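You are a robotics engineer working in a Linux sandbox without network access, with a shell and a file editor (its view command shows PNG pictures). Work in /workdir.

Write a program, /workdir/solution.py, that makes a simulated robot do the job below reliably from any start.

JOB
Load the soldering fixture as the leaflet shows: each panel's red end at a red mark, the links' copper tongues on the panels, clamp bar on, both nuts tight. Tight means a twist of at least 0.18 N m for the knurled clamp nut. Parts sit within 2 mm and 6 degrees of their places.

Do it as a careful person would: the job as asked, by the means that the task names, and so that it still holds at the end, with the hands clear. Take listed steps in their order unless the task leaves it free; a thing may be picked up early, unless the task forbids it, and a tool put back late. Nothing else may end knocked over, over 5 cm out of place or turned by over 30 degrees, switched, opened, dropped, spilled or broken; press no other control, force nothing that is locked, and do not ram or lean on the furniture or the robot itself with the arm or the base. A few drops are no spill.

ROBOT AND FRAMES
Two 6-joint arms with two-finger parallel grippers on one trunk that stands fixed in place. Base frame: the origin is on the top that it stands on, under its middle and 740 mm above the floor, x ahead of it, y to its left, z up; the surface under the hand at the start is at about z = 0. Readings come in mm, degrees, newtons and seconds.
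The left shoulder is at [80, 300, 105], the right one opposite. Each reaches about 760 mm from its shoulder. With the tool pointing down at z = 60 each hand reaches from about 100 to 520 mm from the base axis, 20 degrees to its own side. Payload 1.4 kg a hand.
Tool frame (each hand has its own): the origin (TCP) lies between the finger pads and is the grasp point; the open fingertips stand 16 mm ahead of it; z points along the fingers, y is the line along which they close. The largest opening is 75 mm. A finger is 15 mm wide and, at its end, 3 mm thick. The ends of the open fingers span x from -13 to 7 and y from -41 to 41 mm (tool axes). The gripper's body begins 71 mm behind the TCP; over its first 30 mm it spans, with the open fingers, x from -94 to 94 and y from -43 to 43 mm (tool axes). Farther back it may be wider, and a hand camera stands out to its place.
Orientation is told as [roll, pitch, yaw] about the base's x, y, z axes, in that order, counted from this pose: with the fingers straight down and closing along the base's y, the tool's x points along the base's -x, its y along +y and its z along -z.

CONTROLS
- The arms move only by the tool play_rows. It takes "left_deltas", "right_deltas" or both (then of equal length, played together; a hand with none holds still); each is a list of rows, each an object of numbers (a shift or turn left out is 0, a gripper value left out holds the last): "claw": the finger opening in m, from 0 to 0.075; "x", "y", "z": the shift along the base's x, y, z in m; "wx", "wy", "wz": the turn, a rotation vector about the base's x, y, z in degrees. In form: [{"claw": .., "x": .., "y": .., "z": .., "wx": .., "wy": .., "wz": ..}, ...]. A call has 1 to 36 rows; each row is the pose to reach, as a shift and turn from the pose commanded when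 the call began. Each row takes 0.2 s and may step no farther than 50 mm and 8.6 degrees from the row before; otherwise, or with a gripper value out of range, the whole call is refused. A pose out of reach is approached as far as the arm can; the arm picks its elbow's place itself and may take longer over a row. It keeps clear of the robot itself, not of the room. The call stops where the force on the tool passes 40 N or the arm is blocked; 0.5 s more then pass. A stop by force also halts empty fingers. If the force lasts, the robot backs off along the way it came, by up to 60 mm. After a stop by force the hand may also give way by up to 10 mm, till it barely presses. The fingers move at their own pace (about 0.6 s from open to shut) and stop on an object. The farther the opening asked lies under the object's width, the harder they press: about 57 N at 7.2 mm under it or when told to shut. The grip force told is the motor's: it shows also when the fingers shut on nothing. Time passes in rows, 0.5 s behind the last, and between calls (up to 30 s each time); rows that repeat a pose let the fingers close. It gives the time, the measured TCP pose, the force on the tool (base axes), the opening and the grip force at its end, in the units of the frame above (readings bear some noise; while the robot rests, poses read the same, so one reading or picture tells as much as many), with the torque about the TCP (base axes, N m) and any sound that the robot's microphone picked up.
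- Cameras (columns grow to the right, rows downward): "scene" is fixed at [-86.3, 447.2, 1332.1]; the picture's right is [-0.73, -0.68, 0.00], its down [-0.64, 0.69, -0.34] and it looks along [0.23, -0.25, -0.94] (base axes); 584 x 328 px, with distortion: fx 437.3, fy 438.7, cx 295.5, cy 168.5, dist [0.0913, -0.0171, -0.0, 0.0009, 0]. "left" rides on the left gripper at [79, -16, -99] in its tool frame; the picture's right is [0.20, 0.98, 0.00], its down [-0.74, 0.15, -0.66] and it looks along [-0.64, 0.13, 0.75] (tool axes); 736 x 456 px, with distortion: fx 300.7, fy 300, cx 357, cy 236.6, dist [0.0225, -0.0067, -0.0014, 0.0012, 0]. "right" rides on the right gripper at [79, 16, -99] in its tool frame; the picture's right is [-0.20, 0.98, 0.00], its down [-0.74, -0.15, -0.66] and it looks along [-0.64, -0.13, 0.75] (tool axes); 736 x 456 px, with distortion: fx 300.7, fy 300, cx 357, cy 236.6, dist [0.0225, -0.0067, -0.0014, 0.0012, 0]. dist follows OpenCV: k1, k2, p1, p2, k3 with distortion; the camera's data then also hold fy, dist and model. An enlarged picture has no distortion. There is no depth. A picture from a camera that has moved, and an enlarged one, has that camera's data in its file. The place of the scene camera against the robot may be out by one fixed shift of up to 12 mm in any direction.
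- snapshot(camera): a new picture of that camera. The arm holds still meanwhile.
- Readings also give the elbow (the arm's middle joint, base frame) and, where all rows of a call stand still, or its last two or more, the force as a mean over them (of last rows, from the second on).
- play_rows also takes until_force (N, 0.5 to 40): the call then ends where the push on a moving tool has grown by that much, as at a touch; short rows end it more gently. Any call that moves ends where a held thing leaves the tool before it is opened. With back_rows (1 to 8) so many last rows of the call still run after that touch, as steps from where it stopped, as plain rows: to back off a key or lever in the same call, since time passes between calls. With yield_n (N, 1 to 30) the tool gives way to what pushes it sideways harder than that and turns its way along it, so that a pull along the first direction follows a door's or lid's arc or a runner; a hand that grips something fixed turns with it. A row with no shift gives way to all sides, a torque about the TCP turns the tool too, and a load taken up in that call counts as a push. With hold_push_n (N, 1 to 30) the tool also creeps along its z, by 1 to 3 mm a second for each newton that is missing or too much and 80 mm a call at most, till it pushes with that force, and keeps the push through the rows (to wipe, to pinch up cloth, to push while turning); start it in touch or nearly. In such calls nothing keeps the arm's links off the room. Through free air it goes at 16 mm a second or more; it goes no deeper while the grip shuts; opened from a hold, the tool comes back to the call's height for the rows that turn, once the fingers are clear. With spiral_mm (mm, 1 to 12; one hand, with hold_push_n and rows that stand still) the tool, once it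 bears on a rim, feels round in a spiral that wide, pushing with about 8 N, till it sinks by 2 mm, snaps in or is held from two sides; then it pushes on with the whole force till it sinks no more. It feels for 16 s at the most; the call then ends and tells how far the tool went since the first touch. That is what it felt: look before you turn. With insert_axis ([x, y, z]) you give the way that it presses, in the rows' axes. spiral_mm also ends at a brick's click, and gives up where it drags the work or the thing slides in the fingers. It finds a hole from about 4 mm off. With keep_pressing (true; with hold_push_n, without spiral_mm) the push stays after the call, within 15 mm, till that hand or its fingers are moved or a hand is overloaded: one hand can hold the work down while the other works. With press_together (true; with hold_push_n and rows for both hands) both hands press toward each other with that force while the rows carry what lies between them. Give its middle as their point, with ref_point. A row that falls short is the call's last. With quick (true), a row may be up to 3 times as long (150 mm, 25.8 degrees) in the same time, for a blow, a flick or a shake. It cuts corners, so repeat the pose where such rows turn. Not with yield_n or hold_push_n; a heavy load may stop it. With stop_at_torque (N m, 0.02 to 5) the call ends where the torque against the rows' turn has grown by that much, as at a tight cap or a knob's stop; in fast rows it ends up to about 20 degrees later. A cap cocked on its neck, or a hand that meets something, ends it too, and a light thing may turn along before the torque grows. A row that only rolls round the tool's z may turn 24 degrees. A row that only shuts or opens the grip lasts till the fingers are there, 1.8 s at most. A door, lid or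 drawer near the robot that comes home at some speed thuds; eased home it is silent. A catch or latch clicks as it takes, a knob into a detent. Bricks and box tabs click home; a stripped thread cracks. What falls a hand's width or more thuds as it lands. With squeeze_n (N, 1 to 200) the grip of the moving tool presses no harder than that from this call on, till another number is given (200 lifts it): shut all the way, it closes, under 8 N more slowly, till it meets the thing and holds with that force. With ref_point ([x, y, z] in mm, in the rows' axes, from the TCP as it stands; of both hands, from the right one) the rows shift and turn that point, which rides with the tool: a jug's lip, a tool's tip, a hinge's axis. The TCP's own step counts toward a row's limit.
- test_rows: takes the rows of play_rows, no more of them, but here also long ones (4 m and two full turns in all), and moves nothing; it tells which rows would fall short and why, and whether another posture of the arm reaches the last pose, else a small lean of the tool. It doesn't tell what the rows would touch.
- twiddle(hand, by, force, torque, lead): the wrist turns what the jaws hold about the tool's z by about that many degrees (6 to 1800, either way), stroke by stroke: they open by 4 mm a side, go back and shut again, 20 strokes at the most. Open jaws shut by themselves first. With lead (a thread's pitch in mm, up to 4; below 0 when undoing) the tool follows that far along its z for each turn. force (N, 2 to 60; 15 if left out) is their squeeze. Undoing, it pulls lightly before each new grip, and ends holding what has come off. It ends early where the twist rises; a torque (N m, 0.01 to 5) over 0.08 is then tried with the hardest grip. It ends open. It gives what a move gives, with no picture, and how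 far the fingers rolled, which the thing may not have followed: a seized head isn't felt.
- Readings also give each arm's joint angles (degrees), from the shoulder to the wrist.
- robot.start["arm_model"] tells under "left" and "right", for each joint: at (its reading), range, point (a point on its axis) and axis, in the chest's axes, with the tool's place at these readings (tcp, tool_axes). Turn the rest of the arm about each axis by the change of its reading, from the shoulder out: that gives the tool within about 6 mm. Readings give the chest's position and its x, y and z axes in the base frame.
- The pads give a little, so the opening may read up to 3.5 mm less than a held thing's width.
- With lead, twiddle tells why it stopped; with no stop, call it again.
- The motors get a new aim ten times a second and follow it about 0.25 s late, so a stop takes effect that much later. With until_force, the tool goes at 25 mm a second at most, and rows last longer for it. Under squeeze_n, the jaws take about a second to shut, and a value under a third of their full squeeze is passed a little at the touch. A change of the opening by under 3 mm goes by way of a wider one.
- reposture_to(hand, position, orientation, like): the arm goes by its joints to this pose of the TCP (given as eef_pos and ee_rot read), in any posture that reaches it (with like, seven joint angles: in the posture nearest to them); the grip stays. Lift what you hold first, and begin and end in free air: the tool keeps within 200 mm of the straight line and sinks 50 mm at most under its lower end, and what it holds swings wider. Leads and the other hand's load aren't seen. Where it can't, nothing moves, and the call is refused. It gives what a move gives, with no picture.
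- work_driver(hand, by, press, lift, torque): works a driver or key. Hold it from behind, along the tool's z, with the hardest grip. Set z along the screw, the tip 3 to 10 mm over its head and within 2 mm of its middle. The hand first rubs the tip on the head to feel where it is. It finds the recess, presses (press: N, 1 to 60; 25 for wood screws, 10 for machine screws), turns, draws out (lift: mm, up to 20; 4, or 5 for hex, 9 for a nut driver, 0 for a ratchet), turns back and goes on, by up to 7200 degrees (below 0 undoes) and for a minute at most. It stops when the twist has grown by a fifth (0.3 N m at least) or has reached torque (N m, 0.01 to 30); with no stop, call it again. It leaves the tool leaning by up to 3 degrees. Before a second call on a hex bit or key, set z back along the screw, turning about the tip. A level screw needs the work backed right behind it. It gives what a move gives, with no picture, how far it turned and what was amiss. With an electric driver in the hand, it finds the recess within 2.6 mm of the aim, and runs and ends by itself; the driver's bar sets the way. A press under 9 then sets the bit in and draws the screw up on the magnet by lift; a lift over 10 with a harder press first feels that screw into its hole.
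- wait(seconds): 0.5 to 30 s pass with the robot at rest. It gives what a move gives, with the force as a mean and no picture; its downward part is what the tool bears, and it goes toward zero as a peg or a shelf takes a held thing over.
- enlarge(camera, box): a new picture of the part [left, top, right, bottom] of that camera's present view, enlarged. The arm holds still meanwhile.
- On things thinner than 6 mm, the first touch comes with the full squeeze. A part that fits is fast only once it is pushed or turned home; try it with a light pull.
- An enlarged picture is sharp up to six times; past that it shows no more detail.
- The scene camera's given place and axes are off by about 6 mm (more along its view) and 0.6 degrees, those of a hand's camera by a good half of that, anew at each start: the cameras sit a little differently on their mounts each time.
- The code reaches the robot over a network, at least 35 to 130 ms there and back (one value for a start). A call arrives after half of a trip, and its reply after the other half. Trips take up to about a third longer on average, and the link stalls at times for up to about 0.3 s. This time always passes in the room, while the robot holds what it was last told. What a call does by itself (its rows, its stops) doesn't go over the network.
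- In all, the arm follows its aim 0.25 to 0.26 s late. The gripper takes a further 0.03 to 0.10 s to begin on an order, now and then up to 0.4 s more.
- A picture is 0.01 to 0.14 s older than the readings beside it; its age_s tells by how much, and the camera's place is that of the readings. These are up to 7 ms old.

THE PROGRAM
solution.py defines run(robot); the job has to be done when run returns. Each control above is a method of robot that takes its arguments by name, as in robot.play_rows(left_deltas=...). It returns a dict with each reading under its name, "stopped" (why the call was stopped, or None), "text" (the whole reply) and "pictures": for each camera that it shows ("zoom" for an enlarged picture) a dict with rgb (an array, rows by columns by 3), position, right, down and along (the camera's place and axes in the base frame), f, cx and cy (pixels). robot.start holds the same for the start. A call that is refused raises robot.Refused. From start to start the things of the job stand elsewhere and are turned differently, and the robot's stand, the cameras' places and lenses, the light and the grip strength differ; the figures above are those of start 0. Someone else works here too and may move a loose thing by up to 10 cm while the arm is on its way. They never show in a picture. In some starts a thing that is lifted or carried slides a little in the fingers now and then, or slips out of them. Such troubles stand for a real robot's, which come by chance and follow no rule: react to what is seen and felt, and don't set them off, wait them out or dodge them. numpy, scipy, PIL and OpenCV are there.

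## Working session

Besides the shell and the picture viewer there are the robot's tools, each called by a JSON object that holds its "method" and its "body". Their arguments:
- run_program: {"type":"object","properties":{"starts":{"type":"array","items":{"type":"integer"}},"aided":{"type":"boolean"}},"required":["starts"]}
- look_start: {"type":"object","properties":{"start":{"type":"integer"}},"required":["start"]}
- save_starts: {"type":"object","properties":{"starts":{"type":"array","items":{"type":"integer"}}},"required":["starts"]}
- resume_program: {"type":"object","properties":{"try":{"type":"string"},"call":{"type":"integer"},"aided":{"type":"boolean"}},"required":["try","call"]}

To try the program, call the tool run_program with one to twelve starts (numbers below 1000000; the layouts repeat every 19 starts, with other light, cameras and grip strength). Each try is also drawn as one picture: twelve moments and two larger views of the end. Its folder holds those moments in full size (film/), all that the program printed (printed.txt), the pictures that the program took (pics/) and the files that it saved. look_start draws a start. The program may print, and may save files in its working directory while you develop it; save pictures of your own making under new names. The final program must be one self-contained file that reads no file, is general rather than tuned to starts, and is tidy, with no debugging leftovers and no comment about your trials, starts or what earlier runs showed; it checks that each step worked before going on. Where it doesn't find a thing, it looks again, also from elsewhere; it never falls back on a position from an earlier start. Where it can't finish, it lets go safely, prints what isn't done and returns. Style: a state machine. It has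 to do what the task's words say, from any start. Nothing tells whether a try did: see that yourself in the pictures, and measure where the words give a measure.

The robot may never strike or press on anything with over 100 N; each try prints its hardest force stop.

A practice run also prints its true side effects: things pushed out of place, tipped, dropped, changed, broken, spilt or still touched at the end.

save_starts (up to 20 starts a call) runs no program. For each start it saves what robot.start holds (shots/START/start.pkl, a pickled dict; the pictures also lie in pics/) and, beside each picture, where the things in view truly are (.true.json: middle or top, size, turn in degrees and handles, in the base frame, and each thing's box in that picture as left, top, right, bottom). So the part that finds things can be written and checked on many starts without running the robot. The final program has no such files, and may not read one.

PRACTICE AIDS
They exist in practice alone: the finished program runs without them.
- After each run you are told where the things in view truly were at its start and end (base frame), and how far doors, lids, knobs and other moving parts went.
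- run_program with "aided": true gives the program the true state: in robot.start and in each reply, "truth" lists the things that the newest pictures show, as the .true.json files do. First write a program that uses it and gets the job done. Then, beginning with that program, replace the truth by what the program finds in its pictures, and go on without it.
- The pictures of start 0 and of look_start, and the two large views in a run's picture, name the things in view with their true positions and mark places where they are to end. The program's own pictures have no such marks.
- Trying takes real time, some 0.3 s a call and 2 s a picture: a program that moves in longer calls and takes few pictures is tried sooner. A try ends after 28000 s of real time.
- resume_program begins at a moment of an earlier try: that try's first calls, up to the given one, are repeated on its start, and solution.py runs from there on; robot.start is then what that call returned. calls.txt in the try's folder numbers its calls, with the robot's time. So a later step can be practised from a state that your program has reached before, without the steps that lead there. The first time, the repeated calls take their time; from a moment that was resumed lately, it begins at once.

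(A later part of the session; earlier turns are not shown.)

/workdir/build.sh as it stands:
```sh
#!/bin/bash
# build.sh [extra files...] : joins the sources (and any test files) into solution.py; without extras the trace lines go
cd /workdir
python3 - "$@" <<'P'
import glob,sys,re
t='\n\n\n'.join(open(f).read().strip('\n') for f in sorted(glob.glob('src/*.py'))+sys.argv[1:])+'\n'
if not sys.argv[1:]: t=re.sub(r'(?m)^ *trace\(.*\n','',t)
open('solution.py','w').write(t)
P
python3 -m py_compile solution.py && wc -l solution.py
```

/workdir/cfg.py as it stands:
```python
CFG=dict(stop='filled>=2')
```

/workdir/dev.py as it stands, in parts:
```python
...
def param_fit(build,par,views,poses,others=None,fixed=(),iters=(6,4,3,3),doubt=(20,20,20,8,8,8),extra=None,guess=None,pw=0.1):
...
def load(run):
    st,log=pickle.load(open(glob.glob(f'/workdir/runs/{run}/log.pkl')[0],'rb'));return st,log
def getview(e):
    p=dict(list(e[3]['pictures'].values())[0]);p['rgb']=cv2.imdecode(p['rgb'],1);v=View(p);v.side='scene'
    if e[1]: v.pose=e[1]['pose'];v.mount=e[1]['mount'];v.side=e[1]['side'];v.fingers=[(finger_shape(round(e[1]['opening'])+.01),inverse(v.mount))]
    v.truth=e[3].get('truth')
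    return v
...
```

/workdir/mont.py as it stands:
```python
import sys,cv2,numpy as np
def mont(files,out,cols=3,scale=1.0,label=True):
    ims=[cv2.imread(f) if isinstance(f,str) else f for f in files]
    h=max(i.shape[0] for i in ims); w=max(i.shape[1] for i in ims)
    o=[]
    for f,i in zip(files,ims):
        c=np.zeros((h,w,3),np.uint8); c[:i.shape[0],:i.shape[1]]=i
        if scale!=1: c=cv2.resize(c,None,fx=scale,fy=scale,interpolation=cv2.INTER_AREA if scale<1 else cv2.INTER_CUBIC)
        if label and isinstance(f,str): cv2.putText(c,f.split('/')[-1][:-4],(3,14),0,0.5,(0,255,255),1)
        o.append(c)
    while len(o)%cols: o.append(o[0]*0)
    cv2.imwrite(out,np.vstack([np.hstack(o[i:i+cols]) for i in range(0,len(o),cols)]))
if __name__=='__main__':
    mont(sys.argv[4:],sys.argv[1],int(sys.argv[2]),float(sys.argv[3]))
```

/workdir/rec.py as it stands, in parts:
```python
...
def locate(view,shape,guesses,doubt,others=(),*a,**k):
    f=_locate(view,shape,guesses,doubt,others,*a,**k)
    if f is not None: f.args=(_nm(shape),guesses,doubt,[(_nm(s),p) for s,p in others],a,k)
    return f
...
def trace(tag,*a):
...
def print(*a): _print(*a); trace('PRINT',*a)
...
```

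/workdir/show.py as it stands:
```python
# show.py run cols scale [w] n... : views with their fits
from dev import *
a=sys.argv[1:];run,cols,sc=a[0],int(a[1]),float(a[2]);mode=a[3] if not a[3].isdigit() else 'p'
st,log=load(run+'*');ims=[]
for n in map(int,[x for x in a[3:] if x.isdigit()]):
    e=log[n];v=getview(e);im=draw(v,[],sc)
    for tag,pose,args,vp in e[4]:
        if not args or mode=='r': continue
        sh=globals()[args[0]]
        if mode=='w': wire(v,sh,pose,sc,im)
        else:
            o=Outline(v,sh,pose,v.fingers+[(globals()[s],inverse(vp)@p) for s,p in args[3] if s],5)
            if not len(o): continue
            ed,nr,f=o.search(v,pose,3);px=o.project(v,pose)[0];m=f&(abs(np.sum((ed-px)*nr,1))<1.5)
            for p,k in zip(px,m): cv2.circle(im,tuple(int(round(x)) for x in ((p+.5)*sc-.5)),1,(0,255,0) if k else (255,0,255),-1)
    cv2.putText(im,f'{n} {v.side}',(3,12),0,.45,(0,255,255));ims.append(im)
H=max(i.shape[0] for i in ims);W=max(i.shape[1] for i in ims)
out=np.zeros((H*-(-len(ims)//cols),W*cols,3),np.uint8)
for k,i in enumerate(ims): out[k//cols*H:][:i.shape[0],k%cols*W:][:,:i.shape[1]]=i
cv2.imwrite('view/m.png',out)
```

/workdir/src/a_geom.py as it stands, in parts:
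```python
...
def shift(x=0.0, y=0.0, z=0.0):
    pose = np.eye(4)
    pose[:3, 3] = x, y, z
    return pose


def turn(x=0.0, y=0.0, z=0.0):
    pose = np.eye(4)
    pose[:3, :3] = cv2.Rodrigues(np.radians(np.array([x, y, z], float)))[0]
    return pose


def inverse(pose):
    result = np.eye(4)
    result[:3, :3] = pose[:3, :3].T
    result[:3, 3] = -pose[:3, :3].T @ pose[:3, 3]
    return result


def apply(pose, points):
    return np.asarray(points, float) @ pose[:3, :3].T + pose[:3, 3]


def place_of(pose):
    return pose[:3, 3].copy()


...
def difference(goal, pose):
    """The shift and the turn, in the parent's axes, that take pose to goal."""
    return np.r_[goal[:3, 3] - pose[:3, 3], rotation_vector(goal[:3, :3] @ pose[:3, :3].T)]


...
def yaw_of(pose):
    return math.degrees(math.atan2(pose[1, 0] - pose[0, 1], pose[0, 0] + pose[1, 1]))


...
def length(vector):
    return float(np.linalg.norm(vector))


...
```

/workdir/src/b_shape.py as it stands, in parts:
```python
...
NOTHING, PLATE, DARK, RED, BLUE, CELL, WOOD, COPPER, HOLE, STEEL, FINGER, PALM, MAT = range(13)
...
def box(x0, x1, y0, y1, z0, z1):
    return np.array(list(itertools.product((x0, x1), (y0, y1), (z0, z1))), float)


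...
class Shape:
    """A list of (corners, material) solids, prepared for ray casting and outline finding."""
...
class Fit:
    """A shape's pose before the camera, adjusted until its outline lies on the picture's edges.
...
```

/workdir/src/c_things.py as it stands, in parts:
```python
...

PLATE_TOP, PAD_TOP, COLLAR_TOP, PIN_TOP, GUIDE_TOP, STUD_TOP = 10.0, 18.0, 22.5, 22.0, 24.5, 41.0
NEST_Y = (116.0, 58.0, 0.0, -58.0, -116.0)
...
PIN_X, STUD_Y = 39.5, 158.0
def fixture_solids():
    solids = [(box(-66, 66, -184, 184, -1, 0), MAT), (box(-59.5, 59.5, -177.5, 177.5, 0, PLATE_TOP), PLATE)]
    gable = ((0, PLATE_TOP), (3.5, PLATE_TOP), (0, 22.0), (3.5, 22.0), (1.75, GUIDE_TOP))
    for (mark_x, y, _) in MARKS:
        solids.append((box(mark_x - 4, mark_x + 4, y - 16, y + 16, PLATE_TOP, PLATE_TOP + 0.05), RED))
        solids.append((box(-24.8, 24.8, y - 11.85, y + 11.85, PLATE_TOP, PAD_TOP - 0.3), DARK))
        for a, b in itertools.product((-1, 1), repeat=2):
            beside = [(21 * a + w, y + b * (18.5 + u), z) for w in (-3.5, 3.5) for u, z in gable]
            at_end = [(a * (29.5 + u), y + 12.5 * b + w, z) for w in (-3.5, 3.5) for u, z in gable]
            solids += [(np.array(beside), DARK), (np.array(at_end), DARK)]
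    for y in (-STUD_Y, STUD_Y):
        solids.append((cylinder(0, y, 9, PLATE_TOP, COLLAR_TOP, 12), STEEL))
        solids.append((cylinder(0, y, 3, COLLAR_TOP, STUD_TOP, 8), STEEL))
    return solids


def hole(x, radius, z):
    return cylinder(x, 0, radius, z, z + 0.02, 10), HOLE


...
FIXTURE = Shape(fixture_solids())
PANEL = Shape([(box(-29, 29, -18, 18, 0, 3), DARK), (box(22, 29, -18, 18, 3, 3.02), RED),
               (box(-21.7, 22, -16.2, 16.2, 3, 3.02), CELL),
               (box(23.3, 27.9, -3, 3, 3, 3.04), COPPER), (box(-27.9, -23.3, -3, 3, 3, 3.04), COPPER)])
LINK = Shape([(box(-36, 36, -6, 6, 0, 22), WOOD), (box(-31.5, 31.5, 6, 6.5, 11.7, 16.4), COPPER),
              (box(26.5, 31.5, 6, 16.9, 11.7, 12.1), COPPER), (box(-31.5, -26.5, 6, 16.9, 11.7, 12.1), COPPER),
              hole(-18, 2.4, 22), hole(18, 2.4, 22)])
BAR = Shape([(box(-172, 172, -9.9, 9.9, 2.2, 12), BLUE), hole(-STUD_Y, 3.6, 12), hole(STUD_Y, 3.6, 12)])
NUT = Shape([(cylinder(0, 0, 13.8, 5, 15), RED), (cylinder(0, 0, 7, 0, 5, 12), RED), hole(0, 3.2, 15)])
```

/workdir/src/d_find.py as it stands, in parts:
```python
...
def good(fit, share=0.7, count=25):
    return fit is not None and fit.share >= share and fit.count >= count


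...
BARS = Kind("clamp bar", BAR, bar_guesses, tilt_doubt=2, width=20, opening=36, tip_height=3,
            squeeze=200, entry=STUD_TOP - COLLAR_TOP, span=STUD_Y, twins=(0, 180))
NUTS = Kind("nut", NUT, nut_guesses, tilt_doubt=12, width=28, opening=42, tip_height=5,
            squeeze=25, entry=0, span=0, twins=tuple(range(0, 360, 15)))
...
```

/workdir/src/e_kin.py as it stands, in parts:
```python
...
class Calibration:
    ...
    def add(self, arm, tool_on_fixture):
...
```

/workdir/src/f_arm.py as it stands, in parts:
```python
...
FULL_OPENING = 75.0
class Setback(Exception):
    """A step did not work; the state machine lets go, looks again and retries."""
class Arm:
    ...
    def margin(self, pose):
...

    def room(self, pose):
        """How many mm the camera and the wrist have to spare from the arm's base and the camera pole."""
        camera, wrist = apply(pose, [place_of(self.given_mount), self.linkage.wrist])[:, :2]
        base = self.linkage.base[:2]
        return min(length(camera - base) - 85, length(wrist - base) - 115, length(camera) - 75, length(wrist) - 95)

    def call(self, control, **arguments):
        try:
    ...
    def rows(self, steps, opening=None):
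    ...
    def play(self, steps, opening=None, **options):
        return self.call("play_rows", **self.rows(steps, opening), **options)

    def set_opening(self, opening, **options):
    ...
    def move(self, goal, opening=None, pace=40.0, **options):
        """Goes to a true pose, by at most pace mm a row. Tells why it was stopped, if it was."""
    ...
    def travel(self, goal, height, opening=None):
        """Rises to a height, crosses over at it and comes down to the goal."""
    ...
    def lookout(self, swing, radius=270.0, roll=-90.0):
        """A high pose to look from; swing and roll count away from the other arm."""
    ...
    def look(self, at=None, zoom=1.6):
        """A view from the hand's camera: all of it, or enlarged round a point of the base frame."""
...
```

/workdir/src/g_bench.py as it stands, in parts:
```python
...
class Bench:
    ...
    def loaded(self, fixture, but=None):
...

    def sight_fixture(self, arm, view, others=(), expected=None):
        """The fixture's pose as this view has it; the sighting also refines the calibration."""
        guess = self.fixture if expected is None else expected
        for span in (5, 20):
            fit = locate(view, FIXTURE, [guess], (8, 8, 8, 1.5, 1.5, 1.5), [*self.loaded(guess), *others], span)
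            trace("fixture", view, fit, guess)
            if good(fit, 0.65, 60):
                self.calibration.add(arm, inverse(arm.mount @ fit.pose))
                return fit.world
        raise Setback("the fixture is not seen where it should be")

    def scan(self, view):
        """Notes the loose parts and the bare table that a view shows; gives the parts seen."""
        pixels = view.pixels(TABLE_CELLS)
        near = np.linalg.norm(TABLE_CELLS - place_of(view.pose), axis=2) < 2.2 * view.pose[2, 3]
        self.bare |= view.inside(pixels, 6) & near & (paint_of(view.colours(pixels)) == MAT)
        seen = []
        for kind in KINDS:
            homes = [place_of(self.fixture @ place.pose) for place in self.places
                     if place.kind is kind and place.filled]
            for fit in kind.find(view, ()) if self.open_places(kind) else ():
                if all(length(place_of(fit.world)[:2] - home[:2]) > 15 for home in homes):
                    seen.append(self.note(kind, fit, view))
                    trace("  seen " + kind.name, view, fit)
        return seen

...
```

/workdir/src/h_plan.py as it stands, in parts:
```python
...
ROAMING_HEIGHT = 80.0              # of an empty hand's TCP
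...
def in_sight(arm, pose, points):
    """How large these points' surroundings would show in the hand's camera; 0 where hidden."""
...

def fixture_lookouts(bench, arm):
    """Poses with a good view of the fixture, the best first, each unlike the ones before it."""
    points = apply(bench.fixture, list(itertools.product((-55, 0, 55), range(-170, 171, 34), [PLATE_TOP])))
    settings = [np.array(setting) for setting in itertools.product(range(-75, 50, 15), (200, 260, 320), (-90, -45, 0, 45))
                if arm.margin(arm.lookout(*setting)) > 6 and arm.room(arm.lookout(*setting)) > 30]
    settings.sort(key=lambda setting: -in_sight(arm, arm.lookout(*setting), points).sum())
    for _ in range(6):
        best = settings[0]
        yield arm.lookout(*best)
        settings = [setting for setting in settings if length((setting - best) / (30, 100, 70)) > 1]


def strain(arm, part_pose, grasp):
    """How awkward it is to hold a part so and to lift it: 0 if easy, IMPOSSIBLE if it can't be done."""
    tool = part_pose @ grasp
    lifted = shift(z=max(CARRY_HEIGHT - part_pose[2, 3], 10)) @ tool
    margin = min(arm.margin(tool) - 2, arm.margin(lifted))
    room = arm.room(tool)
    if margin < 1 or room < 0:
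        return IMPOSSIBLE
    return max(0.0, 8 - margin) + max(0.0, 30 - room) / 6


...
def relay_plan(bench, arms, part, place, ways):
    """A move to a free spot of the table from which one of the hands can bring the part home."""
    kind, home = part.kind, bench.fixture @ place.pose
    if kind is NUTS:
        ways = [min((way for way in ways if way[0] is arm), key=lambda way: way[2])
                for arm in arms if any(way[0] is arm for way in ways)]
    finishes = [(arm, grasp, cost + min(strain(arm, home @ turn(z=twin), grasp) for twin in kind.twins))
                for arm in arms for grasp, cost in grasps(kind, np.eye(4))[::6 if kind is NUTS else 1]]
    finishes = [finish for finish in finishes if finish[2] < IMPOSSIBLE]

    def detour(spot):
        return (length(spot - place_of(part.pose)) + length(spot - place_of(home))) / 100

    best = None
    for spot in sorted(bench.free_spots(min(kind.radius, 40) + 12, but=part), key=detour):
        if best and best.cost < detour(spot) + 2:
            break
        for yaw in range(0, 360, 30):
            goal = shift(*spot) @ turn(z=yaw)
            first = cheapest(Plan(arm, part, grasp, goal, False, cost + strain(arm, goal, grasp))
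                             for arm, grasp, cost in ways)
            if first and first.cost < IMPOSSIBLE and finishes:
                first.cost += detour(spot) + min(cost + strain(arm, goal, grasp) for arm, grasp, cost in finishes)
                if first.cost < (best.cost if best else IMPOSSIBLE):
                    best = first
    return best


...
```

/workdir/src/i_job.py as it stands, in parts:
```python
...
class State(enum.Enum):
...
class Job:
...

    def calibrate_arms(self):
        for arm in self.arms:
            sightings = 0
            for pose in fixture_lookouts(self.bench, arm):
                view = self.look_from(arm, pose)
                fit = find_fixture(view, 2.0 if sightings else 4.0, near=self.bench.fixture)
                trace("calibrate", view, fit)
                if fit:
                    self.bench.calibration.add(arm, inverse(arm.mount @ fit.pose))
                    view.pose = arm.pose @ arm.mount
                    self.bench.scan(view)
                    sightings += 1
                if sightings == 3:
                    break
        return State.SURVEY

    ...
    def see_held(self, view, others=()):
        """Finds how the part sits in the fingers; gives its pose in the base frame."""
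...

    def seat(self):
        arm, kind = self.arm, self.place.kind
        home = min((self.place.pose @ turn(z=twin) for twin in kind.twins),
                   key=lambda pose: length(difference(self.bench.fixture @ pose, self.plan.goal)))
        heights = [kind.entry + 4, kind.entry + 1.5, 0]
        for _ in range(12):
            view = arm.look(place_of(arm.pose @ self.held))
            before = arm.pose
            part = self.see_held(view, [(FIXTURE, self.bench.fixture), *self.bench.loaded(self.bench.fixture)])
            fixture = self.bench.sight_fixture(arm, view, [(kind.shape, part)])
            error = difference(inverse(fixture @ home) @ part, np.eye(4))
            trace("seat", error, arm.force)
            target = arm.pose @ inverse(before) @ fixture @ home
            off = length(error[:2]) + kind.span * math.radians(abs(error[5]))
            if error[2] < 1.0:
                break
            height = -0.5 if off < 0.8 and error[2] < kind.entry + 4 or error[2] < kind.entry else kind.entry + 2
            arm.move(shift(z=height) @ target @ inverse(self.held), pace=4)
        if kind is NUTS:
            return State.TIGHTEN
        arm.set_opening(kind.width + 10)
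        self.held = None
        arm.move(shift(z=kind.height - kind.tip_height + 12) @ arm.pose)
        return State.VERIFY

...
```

```bash
cd /workdir && python3 - <<'P'
s=open('src/c_things.py').read()
s=s.replace("= 10.0, 18.0, 22.5, 22.0, 24.5, 41.0","= 12.0, 20.0, 24.5, 24.0, 26.0, 43.0")
s=s.replace("box(-59.5, 59.5, -177.5, 177.5, 0, PLATE_TOP)","box(-59.8, 59.8, -177.7, 177.7, 0, PLATE_TOP)")
s=s.replace("gable = ((0, PLATE_TOP), (3.5, PLATE_TOP), (0, 22.0), (3.5, 22.0), (1.75, GUIDE_TOP))","guide = ((0, PLATE_TOP), (3.5, PLATE_TOP), (0, 23.3), (1.8, GUIDE_TOP), (3.5, GUIDE_TOP))").replace("in gable","in guide")
s=s.replace("box(-24.8, 24.8, y - 11.85, y + 11.85,","box(-24.7, 24.7, y - 11.75, y + 11.75,")
open('src/c_things.py','w').write(s)
P
cat > t_refit2.py <<'E'
from dev import *
def build(lx,ly,z0,r0,r1,ry,c0,c1,cy,p0,p1,py,zt):
    return [(box(-lx, lx, -ly, ly, z0, 3), DARK), (box(r0, r1, -ry, ry, 3, zt), RED),
               (box(c0, c1, -cy, cy, 3, zt), CELL),
               (box(p0, p1, -py, py, 3, zt+.02), COPPER), (box(-p1, -p0, -py, py, 3, zt+.02), COPPER)]
par=dict(lx=29,ly=18,z0=0,r0=22,r1=29,ry=18,c0=-21.7,c1=22,cy=16.2,p0=23.3,p1=27.9,py=3,zt=3.02)
V=[];P=[];O=[];D=[];G=[]
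for r in sys.argv[1:]:
  st,log=load(r+'*')
  for e in log:
    for tag,pose,args,vp in e[4]:
        if args and args[0]=='PANEL' and tag in('held','verify','pregrasp'):
            v=getview(e);V.append(v);P.append(pose);o=list(v.fingers);d=(9,9,9,9,9,9);g=pose
            fx=[p for t,p,a,_ in e[4] if t=='fixture']
            if fx:
                f=Fit(v,FIXTURE,fx[0]@shift(z=-2 if r=='007' else 0),(9,)*6,o+[(PANEL,pose)],(4,3,3));o.append((FIXTURE,f.pose))
                rel=inverse(f.pose)@pose;print(tag,f.share,rel[:3,3])
                if tag=='verify': g=f.pose@shift(rel[0,3],rel[1,3],20)@turn(z=yaw_of(rel));d=(3,3,.003,.01,.01,3)
            O.append(o);D.append(d);G.append(g)
par,P=param_fit(build,par,V,P,O,iters=(4,3,3),doubt=D,guess=G,fixed=('zt',))
E
python3 t_refit2.py 007
```

```text
held 0.9348441926345609 [  3.57 115.18  43.72]
held 0.8904899135446686 [ -0.4  115.52  27.18]
held 0.9239766081871345 [  0.43 116.41  20.04]
verify 0.9472222222222222 [  0.29 116.21  18.65]
held 0.8855721393034826 [ 4.16 -0.41 40.46]
held 0.8859180035650623 [-0.4  -0.23 28.18]
held 0.8954128440366973 [ 0.2  -0.55 22.47]
held 0.8824626865671642 [ 0.48  0.25 18.42]
verify 0.8854545454545455 [ 0.26  0.14 18.69]
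med 0.07235322742275302 3318 {'lx': 28.62, 'ly': 17.85, 'z0': -0.2, 'r0': 21.83, 'r1': 28.59, 'ry': 17.84, 'c0': -21.43, 'c1': 21.81, 'cy': 15.93, 'p0': 23.08, 'p1': 27.56, 'py': 2.92, 'zt': 3.02}
```

```bash
cd /workdir && python3 - <<'P'
s=open('src/c_things.py').read()
i=s.index("PANEL = Shape");j=s.index("LINK = Shape")
s=s[:i]+'''PANEL = Shape([(box(-28.65, 28.65, -17.85, 17.85, -0.1, 3), DARK), (box(21.8, 28.65, -17.85, 17.85, 3, 3.02), RED),
               (box(-21.45, 21.8, -15.95, 15.95, 3, 3.02), CELL),
               (box(23.1, 27.55, -2.9, 2.9, 3, 3.04), COPPER), (box(-27.55, -23.1, -2.9, 2.9, 3, 3.04), COPPER)])
'''+s[j:]
open('src/c_things.py','w').write(s)
P
echo "CFG=dict(stop='filled>=9')" > cfg.py; ./build.sh cfg.py rec.py
```

```text
1373 solution.py
```

{"method": "run_program", "body": {"starts": [0], "aided": true}}

```text
start 0: the program ran to its end; ended at 256 s after 209 calls; force stops 0; side effects: none; picture: runs/008_start0/film.png
truly, at the start (base frame, mm): red-tipped solar panel middle [200.0, 389.0, 17.0], turned -91.0 degrees; red-tipped solar panel middle [198.0, 297.0, 17.0], turned 89.0 degrees; red-tipped solar panel middle [264.0, 388.0, 17.0], turned 89.0 degrees; red-tipped solar panel middle [262.0, 296.0, 17.0], turned -91.0 degrees; red-tipped solar panel middle [327.0, 341.0, 17.0], turned -91.0 degrees; tab link middle [104.0, -30.0, 11.0], turned -92.0 degrees; tab link middle [137.0, -188.0, 11.0], turned 110.0 degrees; tab link middle [289.0, -180.0, 15.0], turned -174.0 degrees; tab link middle [306.0, -321.0, 15.0], turned -95.0 degrees; clamp bar middle [394.0, 85.0, 6.0], turned 93.0 degrees; knurled clamp nut middle [369.0, -176.0, 12.0], turned 41.0 degrees; knurled clamp nut middle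 [352.0, -354.0, 12.0], turned 58.0 degrees; black parts tray middle [314.0, -268.0, 5.0], turned -95.0 degrees; panel rest middle [263.0, 342.0, 8.0], turned -91.0 degrees; leaflet middle [596.0, 60.0, 133.0], turned -90.0 degrees
truly, at the end (base frame, mm): red-tipped solar panel middle [262.0, 118.0, 22.0], turned -180.0 degrees; red-tipped solar panel middle [262.0, 2.0, 22.0], turned -180.0 degrees; red-tipped solar panel middle [262.0, 176.0, 22.0], turned 0.0 degrees; red-tipped solar panel middle [262.0, -56.0, 22.0], turned 0.0 degrees; red-tipped solar panel middle [262.0, 60.0, 22.0], turned 0.0 degrees; tab link middle [297.0, 147.0, 23.0], turned -90.0 degrees; tab link middle [134.0, -189.0, 11.0], turned 111.0 degrees; tab link middle [296.0, 31.0, 23.0], turned -90.0 degrees; tab link middle [306.0, -321.0, 15.0], turned -95.0 degrees; clamp bar middle [394.0, 85.0, 6.0], turned 93.0 degrees; knurled clamp nut middle [369.0, -176.0, 12.0], turned 41.0 degrees; knurled clamp nut middle [352.0, -354.0, 12.0], turned 58.0 degrees; panel rest middle [263.0, 342.0, 8.0], turned -91.0 degrees; black parts tray middle [314.0, -268.0, 5.0], turned -95.0 degrees
link between panels 2 and 3: the fingers did not close on it
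Not done: link between panels 2 and 3, link between panels 4 and 5, clamp bar, nut beside panel 1, nut beside panel 5
real s 332 cpu 17 calls 209
```

```bash
cd /workdir && grep -E 'calib |verify' runs/008_start0/trace.txt | cut -c1-150;  sed -n '/plan link/,$p' runs/008_start0/trace.txt | grep -vE 'STATE|calib|fixture' | cut -c1-170
```

```text
11 calib left [0. 0. 0. 0. 0.1 0. ] [258.8 57. 0.2] [ 0. 0.1 0.1 1. -0.6 0.1 -0. 0. ]
13 calib left [-0.1 -0. -0.5 0.5 -0.2 0.1] [258.8 57.4 0.2] [ 0. 0.1 0.2 0.9 -0.5 0.1 -0.1 0. ]
15 calib left [-0.3 -0.7 1.2 0.3 0.2 -0.6] [258.8 58.1 0.1] [ 0. 0.1 0.1 1.1 -0.4 -0. -0.1 0. ]
18 calib right [-0.2 -0.2 -0.2 0.1 -0.2 -0. ] [260.5 59.4 0.7] [-0. -0.2 0.5 -0. -0.7 -2. 0. 0. ]
20 calib right [-0.2 -0.3 -0.4 -0.2 -0.4 0.1] [260.8 59.5 0.7] [ 0. -0.2 0.7 -0.1 -0.9 -1.9 0. 0. ]
22 calib right [ 0.4 0.3 1.8 0.9 0.1 -0. ] [260.4 60. 0.5] [ 0.2 -0.1 0.4 0.1 -0.8 -2.3 0.4 0. ]
52 calib left [ 0.5 0.4 0.1 -0.6 0.2 0.3] [260.5 59.5 0.4] [ 0.5 0.1 0. 1.2 -0.5 -0.1 -0.1 0. ]
65 verify v64 (258.7 176.3 19.8 y-179.5 t0.3) sh1.00 n168 m168 d[-0.1 -0.1 0. 0.1 -0.1 0. ]
78 calib left [ 0.6 0.6 -0.3 0.3 0.1 -0.1] [260.6 59.5 0.3] [ 0.6 0.2 -0. 1.2 -0.5 -0.3 0.1 0. ]
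87 verify v86 (259.3 58.9 21.0 y-179.8 t0.2) sh0.99 n169 m167 d[ 0.2 0.1 -0. 0.1 -0.1 -0.1]
101 calib left [ 0. 0.5 -0.4 0.4 -0.2 -0. ] [260.7 59.5 0.3] [ 0.6 0.3 -0. 1.2 -0.4 -0.4 0.4 0.1]
108 verify v107 (260.6 -56.4 20.9 y-179.7 t0.3) sh0.99 n177 m173 d[ 0.5 -0.4 0.1 0.2 -0.1 -0.1]
121 calib left [ 0.5 -0.1 0.1 -0.6 -0.2 0.1] [260.7 59.4 0.3] [ 0.6 0.3 -0.1 1.1 -0.5 -0.4 0.4 0.1]
132 verify v131 (259.0 118.3 20.5 y0.4 t0.2) sh0.99 n158 m156 d[-0.6 0.2 0. -0.1 0. 0. ]
145 calib left [ 0.2 0.4 -0.1 0.3 -0.1 0.1] [260.7 59.5 0.3] [ 0.6 0.3 -0. 1.1 -0.4 -0.4 0.5 0.1]
154 verify v153 (260.7 1.9 20.8 y0.5 t0.1) sh1.00 n150 m150 d[-0.5 -0. -0. -0.1 -0. 0. ]
167 calib left [ 0.1 -0.3 0.2 -0.2 0. 0.1] [260.7 59.5 0.3] [ 0.6 0.3 -0.1 1.1 -0.5 -0.4 0.5 0.1]
174 verify v173 (300.4 147.4 10.8 y90.4 t0.5) sh1.00 n99 m99 d[-0.4 -1.1 -1.4 -0.2 0.6 -0. ]
187 calib right [-0.1 -1.2 -0.3 0.1 -0.4 -0.3] [261.2 60.1 0.5] [ 0. 0.1 0.3 0.1 -0.8 -2.2 0.6 0. ]
194 verify v193 (302.2 32.2 11.4 y90.3 t0.7) sh1.00 n95 m95 d[ 0.6 -0.6 -1.4 -0.8 -0.6 -0. ]
154 plan link between panels 1 and 2 left (108.3 -31.8 -1.5 y88.5 t0.1)->(299.7 146.6 12.0 y90.3 t0.0) lean0 True c28
158   seen link v157 (108.3 -35.3 2.8 y87.9 t1.0) sh0.99 n111 m109
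158   seen link v157 (131.4 -198.2 2.5 y-69.3 t1.0) sh0.95 n74 m65
158 approach [ 0. -3.4 4.3 -1.1 -0.2 -0.6]
160 pregrasp v159 (108.4 -35.6 2.7 y88.0 t1.2) sh0.96 n119 m109 d[-0.3 -0.2 -0.1 0.5 0.2 0. ]
162 at grasp [-0.5 0.1 0.9 -0.1 -0.1 -0.1] [-0.9 3.7 -0.9]
163 closed 11.40 [ 0.3 0.5 1.5 0.1 -0.3 -0.1] [ 0.2 -0.5 0.6]
167 held v166 (298.5 146.2 38.8 y90.1 t0.3) sh0.99 n81 m79 d[ 0.7 -0.1 1.1 0. -0.2 -0. ]
167 seat [-0.9 1. 27.1 -0.1 0.3 -0.1] [ 1.6 -0.1 2. ]
169 held v168 (300.3 147.9 26.3 y90.4 t0.2) sh0.96 n77 m71 d[ 0. -0. 0. -0. -0. -0.]
169 seat [ 0.3 -0.1 14.6 -0.2 0.1 -0.1] [ 2.2 -1.4 0.7]
171 held v170 (300.5 147.0 10.8 y90.4 t0.1) sh1.00 n63 m63 d[ 0. 0. -0. 0.1 0. -0. ]
171 seat [-0.2 -0.9 -1. -0. 0.1 -0.1] [ 0.3 -1.4 1.9]
174 verify v173 (300.4 147.4 10.8 y90.4 t0.5) sh1.00 n99 m99 d[-0.4 -1.1 -1.4 -0.2 0.6 -0. ]
174 plan link between panels 3 and 4 right (289.2 -188.6 1.9 y6.5 t0.2)->(300.3 30.7 12.0 y90.3 t0.0) lean0 True c2
179   seen link v178 (311.6 -322.4 2.7 y84.9 t0.9) sh0.95 n121 m106
179   seen link v178 (288.4 -185.7 1.9 y6.6 t0.4) sh0.98 n88 m83
179   seen nut v178 (370.8 -175.3 -1.4 y175.0 t1.9) sh1.00 n54 m54
179   seen nut v178 (355.0 -358.3 0.2 y126.4 t0.4) sh1.00 n48 m48
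179 approach [-0.8 2.9 -0. -0.1 -0.3 0.1]
181 pregrasp v180 (288.7 -185.7 1.7 y6.5 t0.4) sh1.00 n116 m116 d[ 0.3 0. -0.2 -0. 0. -0.1]
182 at grasp [-0.4 0.5 0.3 -0.1 0.2 0. ] [2.1 0.5 1.6]
183 closed 11.30 [ 0.2 0.4 1.7 0.1 -0.2 0. ] [ 0.8 -0.2 0.8]
187 held v186 (299.8 32.8 40.0 y90.9 t0.2) sh0.92 n71 m59 d[ 0.3 -0.1 1.7 -0.2 -0.2 0.3]
187 seat [-0.3 -0.1 26. -0.2 0. 0.5] [2. 2.5 2.3]
189 held v188 (301.6 32.9 26.0 y90.9 t0.2) sh0.93 n76 m64 d[-0.1 -0. 0.2 -0. 0.2 -0.1]
189 seat [ 0.4 -0.5 13.7 -0.2 0.2 0.5] [ 1.1 -1.2 0.8]
191 held v190 (301.7 33.1 11.2 y90.7 t0.3) sh0.89 n63 m47 d[ 0.2 0. -0.2 0.2 -0. 0.1]
191 seat [ 0.8 -0.3 -1.2 -0.1 -0.2 0.4] [-0.2 -1.1 1. ]
194 verify v193 (302.2 32.2 11.4 y90.3 t0.7) sh1.00 n95 m95 d[ 0.6 -0.6 -1.4 -0.8 -0.6 -0. ]
194 plan link between panels 2 and 3 left (131.4 -198.2 2.5 y-69.3 t1.0)->(221.5 88.8 12.0 y-89.5 t0.0) lean14 True c11
200   seen link v199 (132.6 -194.8 3.0 y-69.2 t1.1) sh0.98 n101 m96
200 approach [ 1.1 3.4 0.6 -0.2 0.8 0.1]
202 pregrasp v201 (133.1 -194.9 2.4 y-69.2 t1.2) sh0.98 n114 m110 d[ 0.3 0.4 -0.6 -0.2 -0.1 0. ]
205 at grasp [ 5.2 1.8 -16. -0. -0.2 0.7] [ 0.6 2.2 -0.3]
206 closed 0.00 [ 5.5 1.7 -14.6 -0.1 -0.1 0.9] [0.5 1.2 0. ]
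206 PRINT link between panels 2 and 3: the fingers did not close on it
209 PRINT Not done: link between panels 2 and 3, link between panels 4 and 5, clamp bar, nut beside panel 1, nut beside panel 5
209 PRINT real s 332 cpu 17 calls 209
```

```bash
cd /workdir && cat > t_c.py <<'E'
from dev import *
st,log=load('008*')
for n in (202,204): print(log[n][2]);print(log[n][3]['text'][:1100]);print()
print(st['arm_model']['left']['range'])
E
python3 t_c.py
```

```text
{'left_deltas': [{'x': 0.0019298002480811647, 'y': 0.0014302914620632236, 'z': -0.009413515437931877, 'wx': 0.2908871136362981, 'wy': 0.08094678692919739, 'wz': 0.18162419099890564}, {'x': 0.003848135720489168, 'y': 0.0028680096796731506, 'z': -0.018822228938925732, 'wx': 0.581302523750998, 'wy': 0.16354988272424578, 'wz': 0.3634621624255723}]}
time_s: 245.1
left_eef_pos: [122.1, -198.8, 51.7]
left_ee_rot: [-1.0, -16.7, -69.9]
left_force: [-1.9, 9.3, -2.6]
left_wrist_torque: [-0.01, -0.07, 0.04]
left_grip_width: 31.9
left_finger_force: 0.2
left_joint angles: [82.7, 50.7, 0.0, 48.1, 64.8, 92.7, 12.3]
left_elbow: [88.1, 77.8, 271.7]
left hand out of reach, approached as far as the arm can: row 1 (row 1: the arm would meet the other arm; short by 11.0 mm and 0.0 degrees)
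right_eef_pos: [255.3, -488.8, 149.2]
right_ee_rot: [-0.3, -0.9, 47.2]
right_force: [1.2, -0.2, -0.1]
right_wrist_torque: [0.0, 0.0, -0.02]
right_grip_width: 22.2
right_finger_force: 0.1
right_joint angles: [-35.3, 0.2, 0.0, 98.7, 80.6, 89.1, -82.6]
right_elbow: [77.1, -312.0, 369.1]
left joints allow a turn about the tool's z of: [0.0, -100.0]
chest position: [0.1, 0.0, 105.0]
chest axes: [[1.0, 0.0, 0.0], [0.0, 1.0, 0.0], [0.0, 0.0, 1.0]]

{'left_deltas': [{'x': 0.00267694774553847, 'y': 0.0007268161080291407, 'z': -0.008111262088910208, 'wx': 0.026301064357389374, 'wy': -0.06864737637924011, 'wz': 0.3459788624691929}, {'x': 0.005348135720489168, 'y': 0.0014680096796731447, 'z': -0.016222228938925738, 'wx': 0.05289911090598113, 'wy': -0.13718882642147606, 'wz': 0.6919315010610751}]}
time_s: 246.7
left_eef_pos: [121.8, -198.6, 51.0]
left_ee_rot: [-1.0, -16.6, -69.9]
left_force: [0.6, 2.2, -0.3]
left_wrist_torque: [0.0, -0.02, 0.02]
left_grip_width: 27.7
left_finger_force: 0.2
left_joint angles: [82.8, 50.6, 0.0, 48.3, 64.6, 92.7, 12.3]
left_elbow: [88.1, 78.1, 272.9]
left hand out of reach, approached as far as the arm can: row 1 (row 1: the arm would meet the other arm; short by 9.0 mm and 0.0 degrees)
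right_eef_pos: [255.3, -488.8, 149.2]
right_ee_rot: [-0.3, -0.9, 47.2]
right_force: [1.1, -0.1, -0.1]
right_wrist_torque: [-0.03, 0.0, -0.06]
right_grip_width: 22.2
right_finger_force: 0.1
right_joint angles: [-35.3, 0.2, 0.0, 98.7, 80.6, 89.1, -82.6]
right_elbow: [77.1, -312.0, 369.1]
left joints allow a turn about the tool's z of: [0.0, -100.0]
chest position: [0.1, 0.0, 105.0]
chest axes: [[1.0, 0.0, 0.0], [0.0, 1.0, 0.0], [0.0, 0.0, 1.0]]

[[-148.0, 173.0], [-88.0, 118.0], [0.0, 0.0], [2.0, 175.0], [-88.0, 88.0], [2.0, 178.0], [-118.0, 118.0]]
```

```bash
cd /workdir && cat > t_refit3.py <<'E'
from dev import *
def build(lx,ly,h,sx,s0,s1,t0,t1,ty,tz,hx,hr):
    return [(box(-lx, lx, -ly, ly, 0, h), WOOD), (box(-sx, sx, ly, ly+.5, s0, s1), COPPER),
              (box(t0, t1, ly, ty, tz, tz+.4), COPPER), (box(-t1, -t0, ly, ty, tz, tz+.4), COPPER),
              hole(-hx, hr, h), hole(hx, hr, h)]
par=dict(lx=36,ly=6,h=22,sx=31.5,s0=11.7,s1=16.4,t0=26.5,t1=31.5,ty=16.9,tz=11.7,hx=18,hr=2.4)
V=[];P=[];O=[];D=[];G=[]
for r in sys.argv[1:]:
  st,log=load(r+'*')
  for e in log:
    for tag,pose,args,vp in e[4]:
        if args and args[0]=='LINK' and tag in('held','verify','pregrasp'):
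            v=getview(e);V.append(v);P.append(pose);o=list(v.fingers);d=(9,9,9,9,9,9);g=pose
            fx=[p for t,p,a,_ in e[4] if t=='fixture']
            if fx:
                f=fx[0];o+=[(globals()[s],inverse(vp)@p) for s,p in args[3] if s]
                rel=inverse(f)@pose
                if tag=='verify': g=f@shift(rel[0,3],rel[1,3],12)@turn(z=yaw_of(rel));d=(3,3,.003,.01,.01,3)
            O.append(o);D.append(d);G.append(g)
par,P=param_fit(build,par,V,P,O,iters=(4,3,3),doubt=D,guess=G)
E
python3 t_refit3.py 008; python3 show.py 008 2 1 170 173 188 193
```

```text
med 0.11055374772787303 1652 {'lx': 35.6, 'ly': 5.98, 'h': 21.98, 'sx': 31.18, 's0': 11.07, 's1': 18.65, 't0': 26.37, 't1': 31.45, 'ty': 16.79, 'tz': 11.83, 'hx': 17.99, 'hr': 2.43}
```

View /workdir/view/m.png

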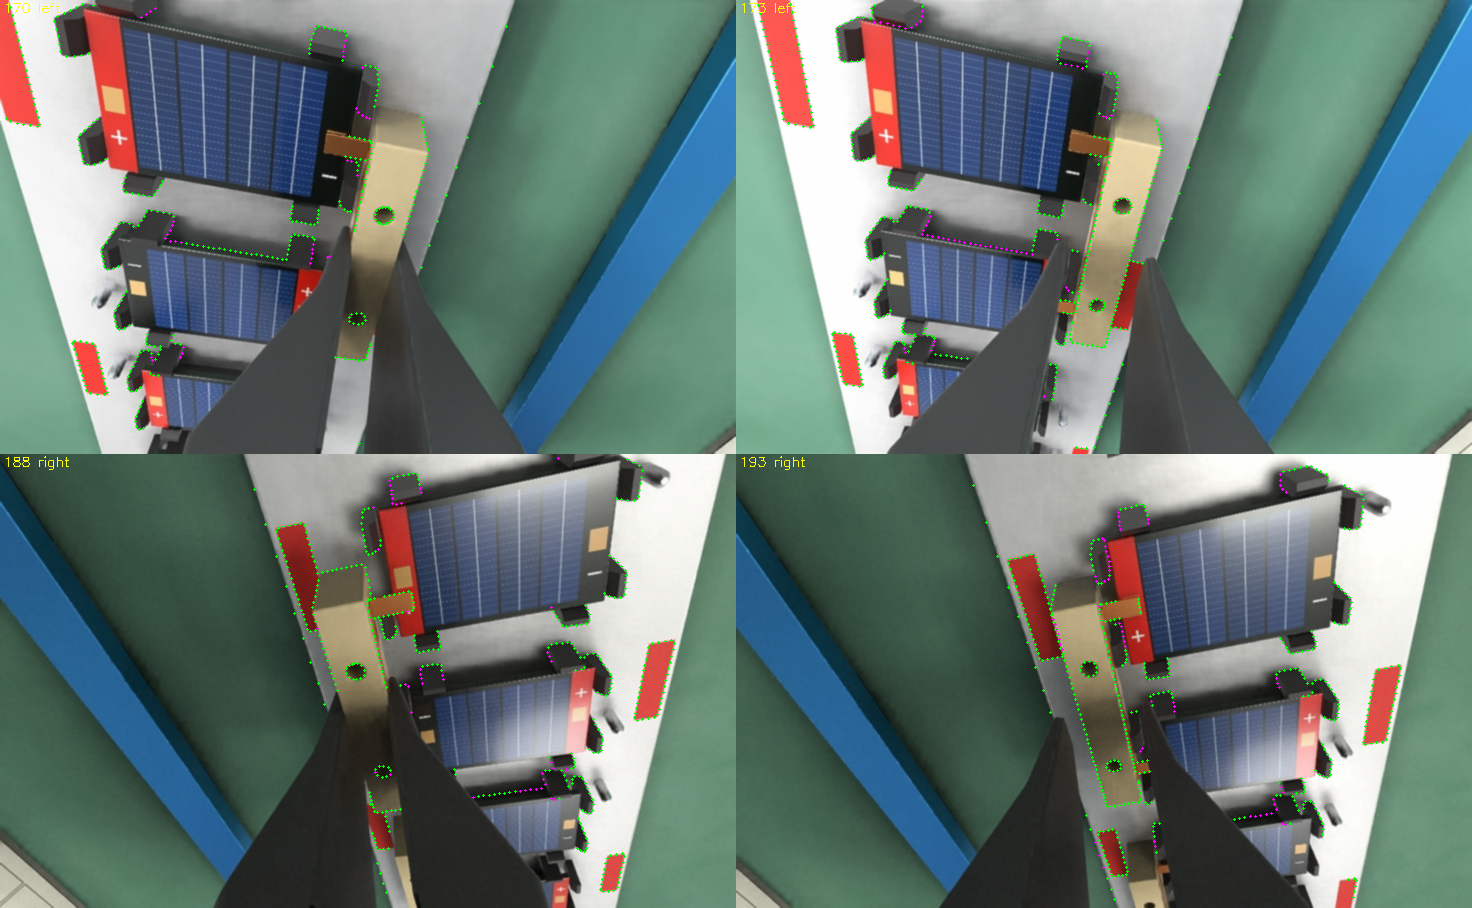

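```bash
cd /workdir && grep ' seat' runs/008_start0/trace.txt | head -22 && python3 - <<'P'
s=open('src/c_things.py').read()
i=s.index("LINK = Shape");j=s.index("BAR = Shape")
s=s[:i]+'''LINK = Shape([(box(-35.6, 35.6, -6, 6, 0, 22), WOOD), (box(-31.4, 31.4, 6, 6.5, 11.7, 18.5), COPPER),
              (box(26.4, 31.4, 6, 16.8, 11.7, 12.2), COPPER), (box(-31.4, -26.4, 6, 16.8, 11.7, 12.2), COPPER),
              hole(-18, 2.4, 22), hole(18, 2.4, 22)])
'''+s[j:]
open('src/c_things.py','w').write(s)

s=open('src/f_arm.py').read()
s=s.replace('''        """How many mm the camera and the wrist have to spare from the arm's base and the camera pole."""
        camera, wrist = apply(pose, [place_of(self.given_mount), self.linkage.wrist])[:, :2]
        base = self.linkage.base[:2]
        return min(length(camera - base) - 85, length(wrist - base) - 115, length(camera) - 75, length(wrist) - 95)
''','''        """How many mm the camera and the wrist have to spare from the arms' bases and the camera pole."""
        base = self.linkage.base[:2]
        posts = np.array([base, base * (1, -1), (0, 0)])
        gaps = np.linalg.norm(self.extent(pose)[:, None] - posts, axis=2)
        return float((gaps - ((85, 110, 75), (115, 140, 95))).min())

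    def extent(self, pose):
        """The camera and the wrist, seen from above."""
        return apply(pose, [place_of(self.given_mount), self.linkage.wrist])[:, :2]
''')
s=s.replace('''        return self.call("play_rows", **self.rows(steps, opening), **options)
''','''        reply = self.call("play_rows", **self.rows(steps, opening), **options)
        if "out of reach" in reply["text"]:
            trace("reach", [line for line in reply["text"].splitlines() if "out of reach" in line])
            raise Setback(f"the {self.side} hand cannot get there")
        return reply
''')
open('src/f_arm.py','w').write(s)

s=open('src/h_plan.py').read()
i=s.index("def fixture_lookouts");j=s.index("def strain")
s=s[:i]+'''def lookouts(arm, points, avoid=None):
    """Poses with a good view of the points, the best first, each unlike the ones before it.

    avoid: the other arm, if it is not parked.
    """
    def free(pose):
        apart = avoid is None or np.linalg.norm(arm.extent(pose)[:, None] - avoid.extent(avoid.pose), axis=2).min() > 170
        return apart and arm.margin(pose) > 6 and arm.room(pose) > 30

    settings = [np.array(setting) for setting in itertools.product(range(-75, 91, 15), (200, 260, 320), range(-90, 91, 45))
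                if free(arm.lookout(*setting))]
    settings.sort(key=lambda setting: -in_sight(arm, arm.lookout(*setting), points).sum())
    while settings:
        best = settings[0]
        yield arm.lookout(*best)
        settings = [setting for setting in settings if length((setting - best) / (30, 100, 70)) > 1]


'''+s[j:]
open('src/h_plan.py','w').write(s)

s=open('src/i_job.py').read()
s=s.replace('''            for pose in fixture_lookouts(self.bench, arm):
''','''            for pose in itertools.islice(lookouts(arm, points), 6):
''').replace('''    def calibrate_arms(self):
''','''    def calibrate_arms(self):
        points = apply(self.bench.fixture, list(itertools.product((-55, 0, 55), range(-170, 171, 34), [PLATE_TOP])))
''')
i=s.index("    def seat(self)");j=s.index("        if kind is NUTS:\n            return State.TIGHTEN")
s=s[:i]+'''    def gauge(self):
        """Looks at the held part and the fixture together; gives the pose of the part's place."""
        arm, kind, bench = self.arm, self.place.kind, self.bench
        view = arm.look(place_of(arm.pose @ self.held))
        fixture = bench.sight_fixture(arm, view, [(kind.shape, arm.pose @ self.held)])
        part = self.see_held(view, [(FIXTURE, fixture), *bench.loaded(fixture)])
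        if kind is BARS:
            self.held = self.held @ shift(x=self.bar_slide(inverse(fixture) @ part))
        return min((fixture @ self.place.pose @ turn(z=twin) for twin in kind.twins),
                   key=lambda pose: length(difference(pose, part)))

    def near_stud(self):
        return min(apply(self.bench.fixture, [(0, y, STUD_TOP) for y in (-STUD_Y, STUD_Y)]),
                   key=lambda stud: length(stud - self.other_arm.linkage.base))

    @property
    def other_arm(self):
        return self.arms[self.arms[0] is self.arm]

    def bar_slide(self, bar):
        """The hand that holds the bar sees neither hole: the other hand tells its lengthwise error."""
        view = self.other_arm.look(0.8 * self.near_stud() + 0.2 * place_of(self.bench.fixture), zoom=2.2)
        fixture = self.bench.sight_fixture(self.other_arm, view, [(BAR, self.bench.fixture @ bar)], learn=False)
        fit = locate(view, BAR, [fixture @ bar], (6, 0.5, 1, 1, 0.5, 0.3), [(FIXTURE, fixture)], span=10)
        trace("bar end", view, fit, fixture @ bar)
        if not good(fit, 0.6) or fit.spread[0] > 0.5:
            raise Setback("the bar's hole is not seen")
        return (inverse(fixture @ bar) @ fit.world)[0, 3]

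    def seat(self):
        arm, kind = self.arm, self.place.kind
        if kind is BARS:
            points = self.near_stud() + box(-40, 40, -50, 50, -30, 0)
            self.other_arm.travel(next(lookouts(self.other_arm, points, avoid=arm)), ROAMING_HEIGHT, FULL_OPENING)
        pressed = False
        for _ in range(12):
            home = self.gauge()
            error = difference(inverse(home) @ arm.pose @ self.held, np.eye(4))
            off = length(error[:2]) + kind.span * math.radians(abs(error[5]))
            trace("seat", error, off, arm.force)
            if error[2] < 1.0:
                break
            pressed = error[2] < kind.entry - 1.5 or (off < 0.9 and error[2] < kind.entry + 5 and not pressed)
            arm.move(shift(z=-1 if pressed else kind.entry + 2.5) @ home @ inverse(self.held), pace=4)
'''+s[j:]
open('src/i_job.py','w').write(s)

s=open('src/g_bench.py').read()
i=s.index("    def sight_fixture");j=s.index("    def scan")
s=s[:i]+'''    def sight_fixture(self, arm, view, others=(), learn=True):
        """The fixture's pose as this view has it; the sighting also refines the calibration."""
        for span in (5, 20):
            fit = locate(view, FIXTURE, [self.fixture], (8, 8, 8, 1.5, 1.5, 1.5),
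                         [*self.loaded(self.fixture), *others], span)
            trace("fixture", view, fit, self.fixture)
            if good(fit, 0.65, 60):
                if learn:
                    self.calibration.add(arm, inverse(arm.mount @ fit.pose))
                    view.pose = arm.pose @ arm.mount
                return view.pose @ fit.pose
        raise Setback("the fixture is not seen where it should be")

'''+s[j:]
open('src/g_bench.py','w').write(s)
P
echo "CFG=dict(resume=('008_start0',194),stop='state.name==\"TIGHTEN\"')" > cfg.py; ./build.sh cfg.py rec.py
```

```text
52 seat [-3.1 1.5 22.5 -0.6 0.3 -0.2] [-0.5 2.3 0. ]
54 seat [ 0.9 0.8 6.8 -0.5 -0.2 -0.4] [ 1. -0.8 1.3]
56 seat [ 0.4 -0.7 6.5 -0.2 -0.4 0.1] [ 0.3 1. -0.5]
58 seat [ 0.3 -0.6 6.8 -0.1 -0.1 0.1] [ 0.4 -0.5 -0.4]
60 seat [-0.3 -0.1 2.9 0.2 0.3 0.1] [0.2 0.8 1.1]
62 seat [-0.4 -0. 0.1 0.1 0.3 0. ] [-0.5 1.4 0.7]
78 seat [-1.3 -1.1 22.1 -0.8 -0. -0. ] [0.4 0. 0.7]
80 seat [-1.3 0.4 8.3 -0.3 -0. -0.1] [ 1. -0.3 0.7]
82 seat [ 0.5 -0.3 5.6 -0.2 -0.4 -0. ] [ 1.5 -1.4 0. ]
84 seat [ 0.1 0.1 -0.1 0.2 0.1 -0.1] [ 2.8 -2.1 1. ]
101 seat [-0.8 1. 19.5 -0.1 -0.1 -0. ] [ 3.6 -4.3 0.6]
103 seat [-0.2 0.4 7. 0.1 -0.1 -0. ] [0.8 0. 0.3]
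105 seat [ 0.5 -0.4 0.1 0. -0.2 -0. ] [ 1.6 -2.5 1.8]
121 seat [ 1.2 -0.8 22.7 -0.5 -0.2 -0.3] [-2. 2.8 -0.4]
123 seat [ 0.7 -1. 7. -0.3 0.2 -0.4] [-0.7 0.8 1.1]
125 seat [-0.2 0.2 6. 0.2 0.3 0.1] [ 2. -0.8 -0.8]
127 seat [-0.2 0. 1.8 0.2 -0.1 0. ] [ 0.5 -0.3 0.6]
129 seat [-0.6 0.2 -0.1 0.2 -0.1 0. ] [ 2. -1.4 4.9]
145 seat [-0. -0.4 20.2 -0.2 -0.2 -0.3] [ 1.1 -1. 1.4]
147 seat [ 0.6 -1.3 7.5 -0. 0. -0.1] [ 1.3 -0.9 0.9]
149 seat [-0. -0.5 6.3 0.1 0.1 -0.1] [ 0.9 -0.5 1. ]
151 seat [-0.5 0. 0.5 0.1 -0. 0. ] [ 0.5 -1.3 0.2]
1417 solution.py
```

{"method": "resume_program", "body": {"try": "008_start0", "call": 194}}

```text
start 0: the program ran to its end; ended at 303 s after 66 calls; force stops 0; side effects: none; picture: runs/009_start0/film.png
truly, at the start (base frame, mm): red-tipped solar panel middle [200.0, 389.0, 17.0], turned -91.0 degrees; red-tipped solar panel middle [198.0, 297.0, 17.0], turned 89.0 degrees; red-tipped solar panel middle [264.0, 388.0, 17.0], turned 89.0 degrees; red-tipped solar panel middle [262.0, 296.0, 17.0], turned -91.0 degrees; red-tipped solar panel middle [327.0, 341.0, 17.0], turned -91.0 degrees; tab link middle [104.0, -30.0, 11.0], turned -92.0 degrees; tab link middle [137.0, -188.0, 11.0], turned 110.0 degrees; tab link middle [289.0, -180.0, 15.0], turned -174.0 degrees; tab link middle [306.0, -321.0, 15.0], turned -95.0 degrees; clamp bar middle [394.0, 85.0, 6.0], turned 93.0 degrees; knurled clamp nut middle [369.0, -176.0, 12.0], turned 41.0 degrees; knurled clamp nut middle [352.0, -354.0, 12.0], turned 58.0 degrees; black parts tray middle [314.0, -268.0, 5.0], turned -95.0 degrees; panel rest middle [263.0, 342.0, 8.0], turned -91.0 degrees; leaflet middle [596.0, 60.0, 133.0], turned -90.0 degrees
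truly, at the end (base frame, mm): red-tipped solar panel middle [262.0, 118.0, 22.0], turned -180.0 degrees; red-tipped solar panel middle [262.0, 2.0, 22.0], turned -180.0 degrees; red-tipped solar panel middle [262.0, 176.0, 22.0], turned 0.0 degrees; red-tipped solar panel middle [262.0, -56.0, 22.0], turned 0.0 degrees; red-tipped solar panel middle [262.0, 60.0, 22.0], turned 0.0 degrees; tab link middle [297.0, 147.0, 23.0], turned -90.0 degrees; tab link middle [228.0, 89.0, 23.0], turned 90.0 degrees; tab link middle [296.0, 31.0, 23.0], turned -90.0 degrees; tab link middle [228.0, -27.0, 23.0], turned 90.0 degrees; clamp bar middle [394.0, 85.0, 6.0], turned 93.0 degrees; knurled clamp nut middle [369.0, -176.0, 12.0], turned 41.0 degrees; knurled clamp nut middle [352.0, -354.0, 12.0], turned 58.0 degrees; panel rest middle [263.0, 342.0, 8.0], turned -91.0 degrees; black parts tray middle [314.0, -268.0, 5.0], turned -95.0 degrees
Not done: clamp bar, nut beside panel 1, nut beside panel 5
real s 126 cpu 4 calls 260
```

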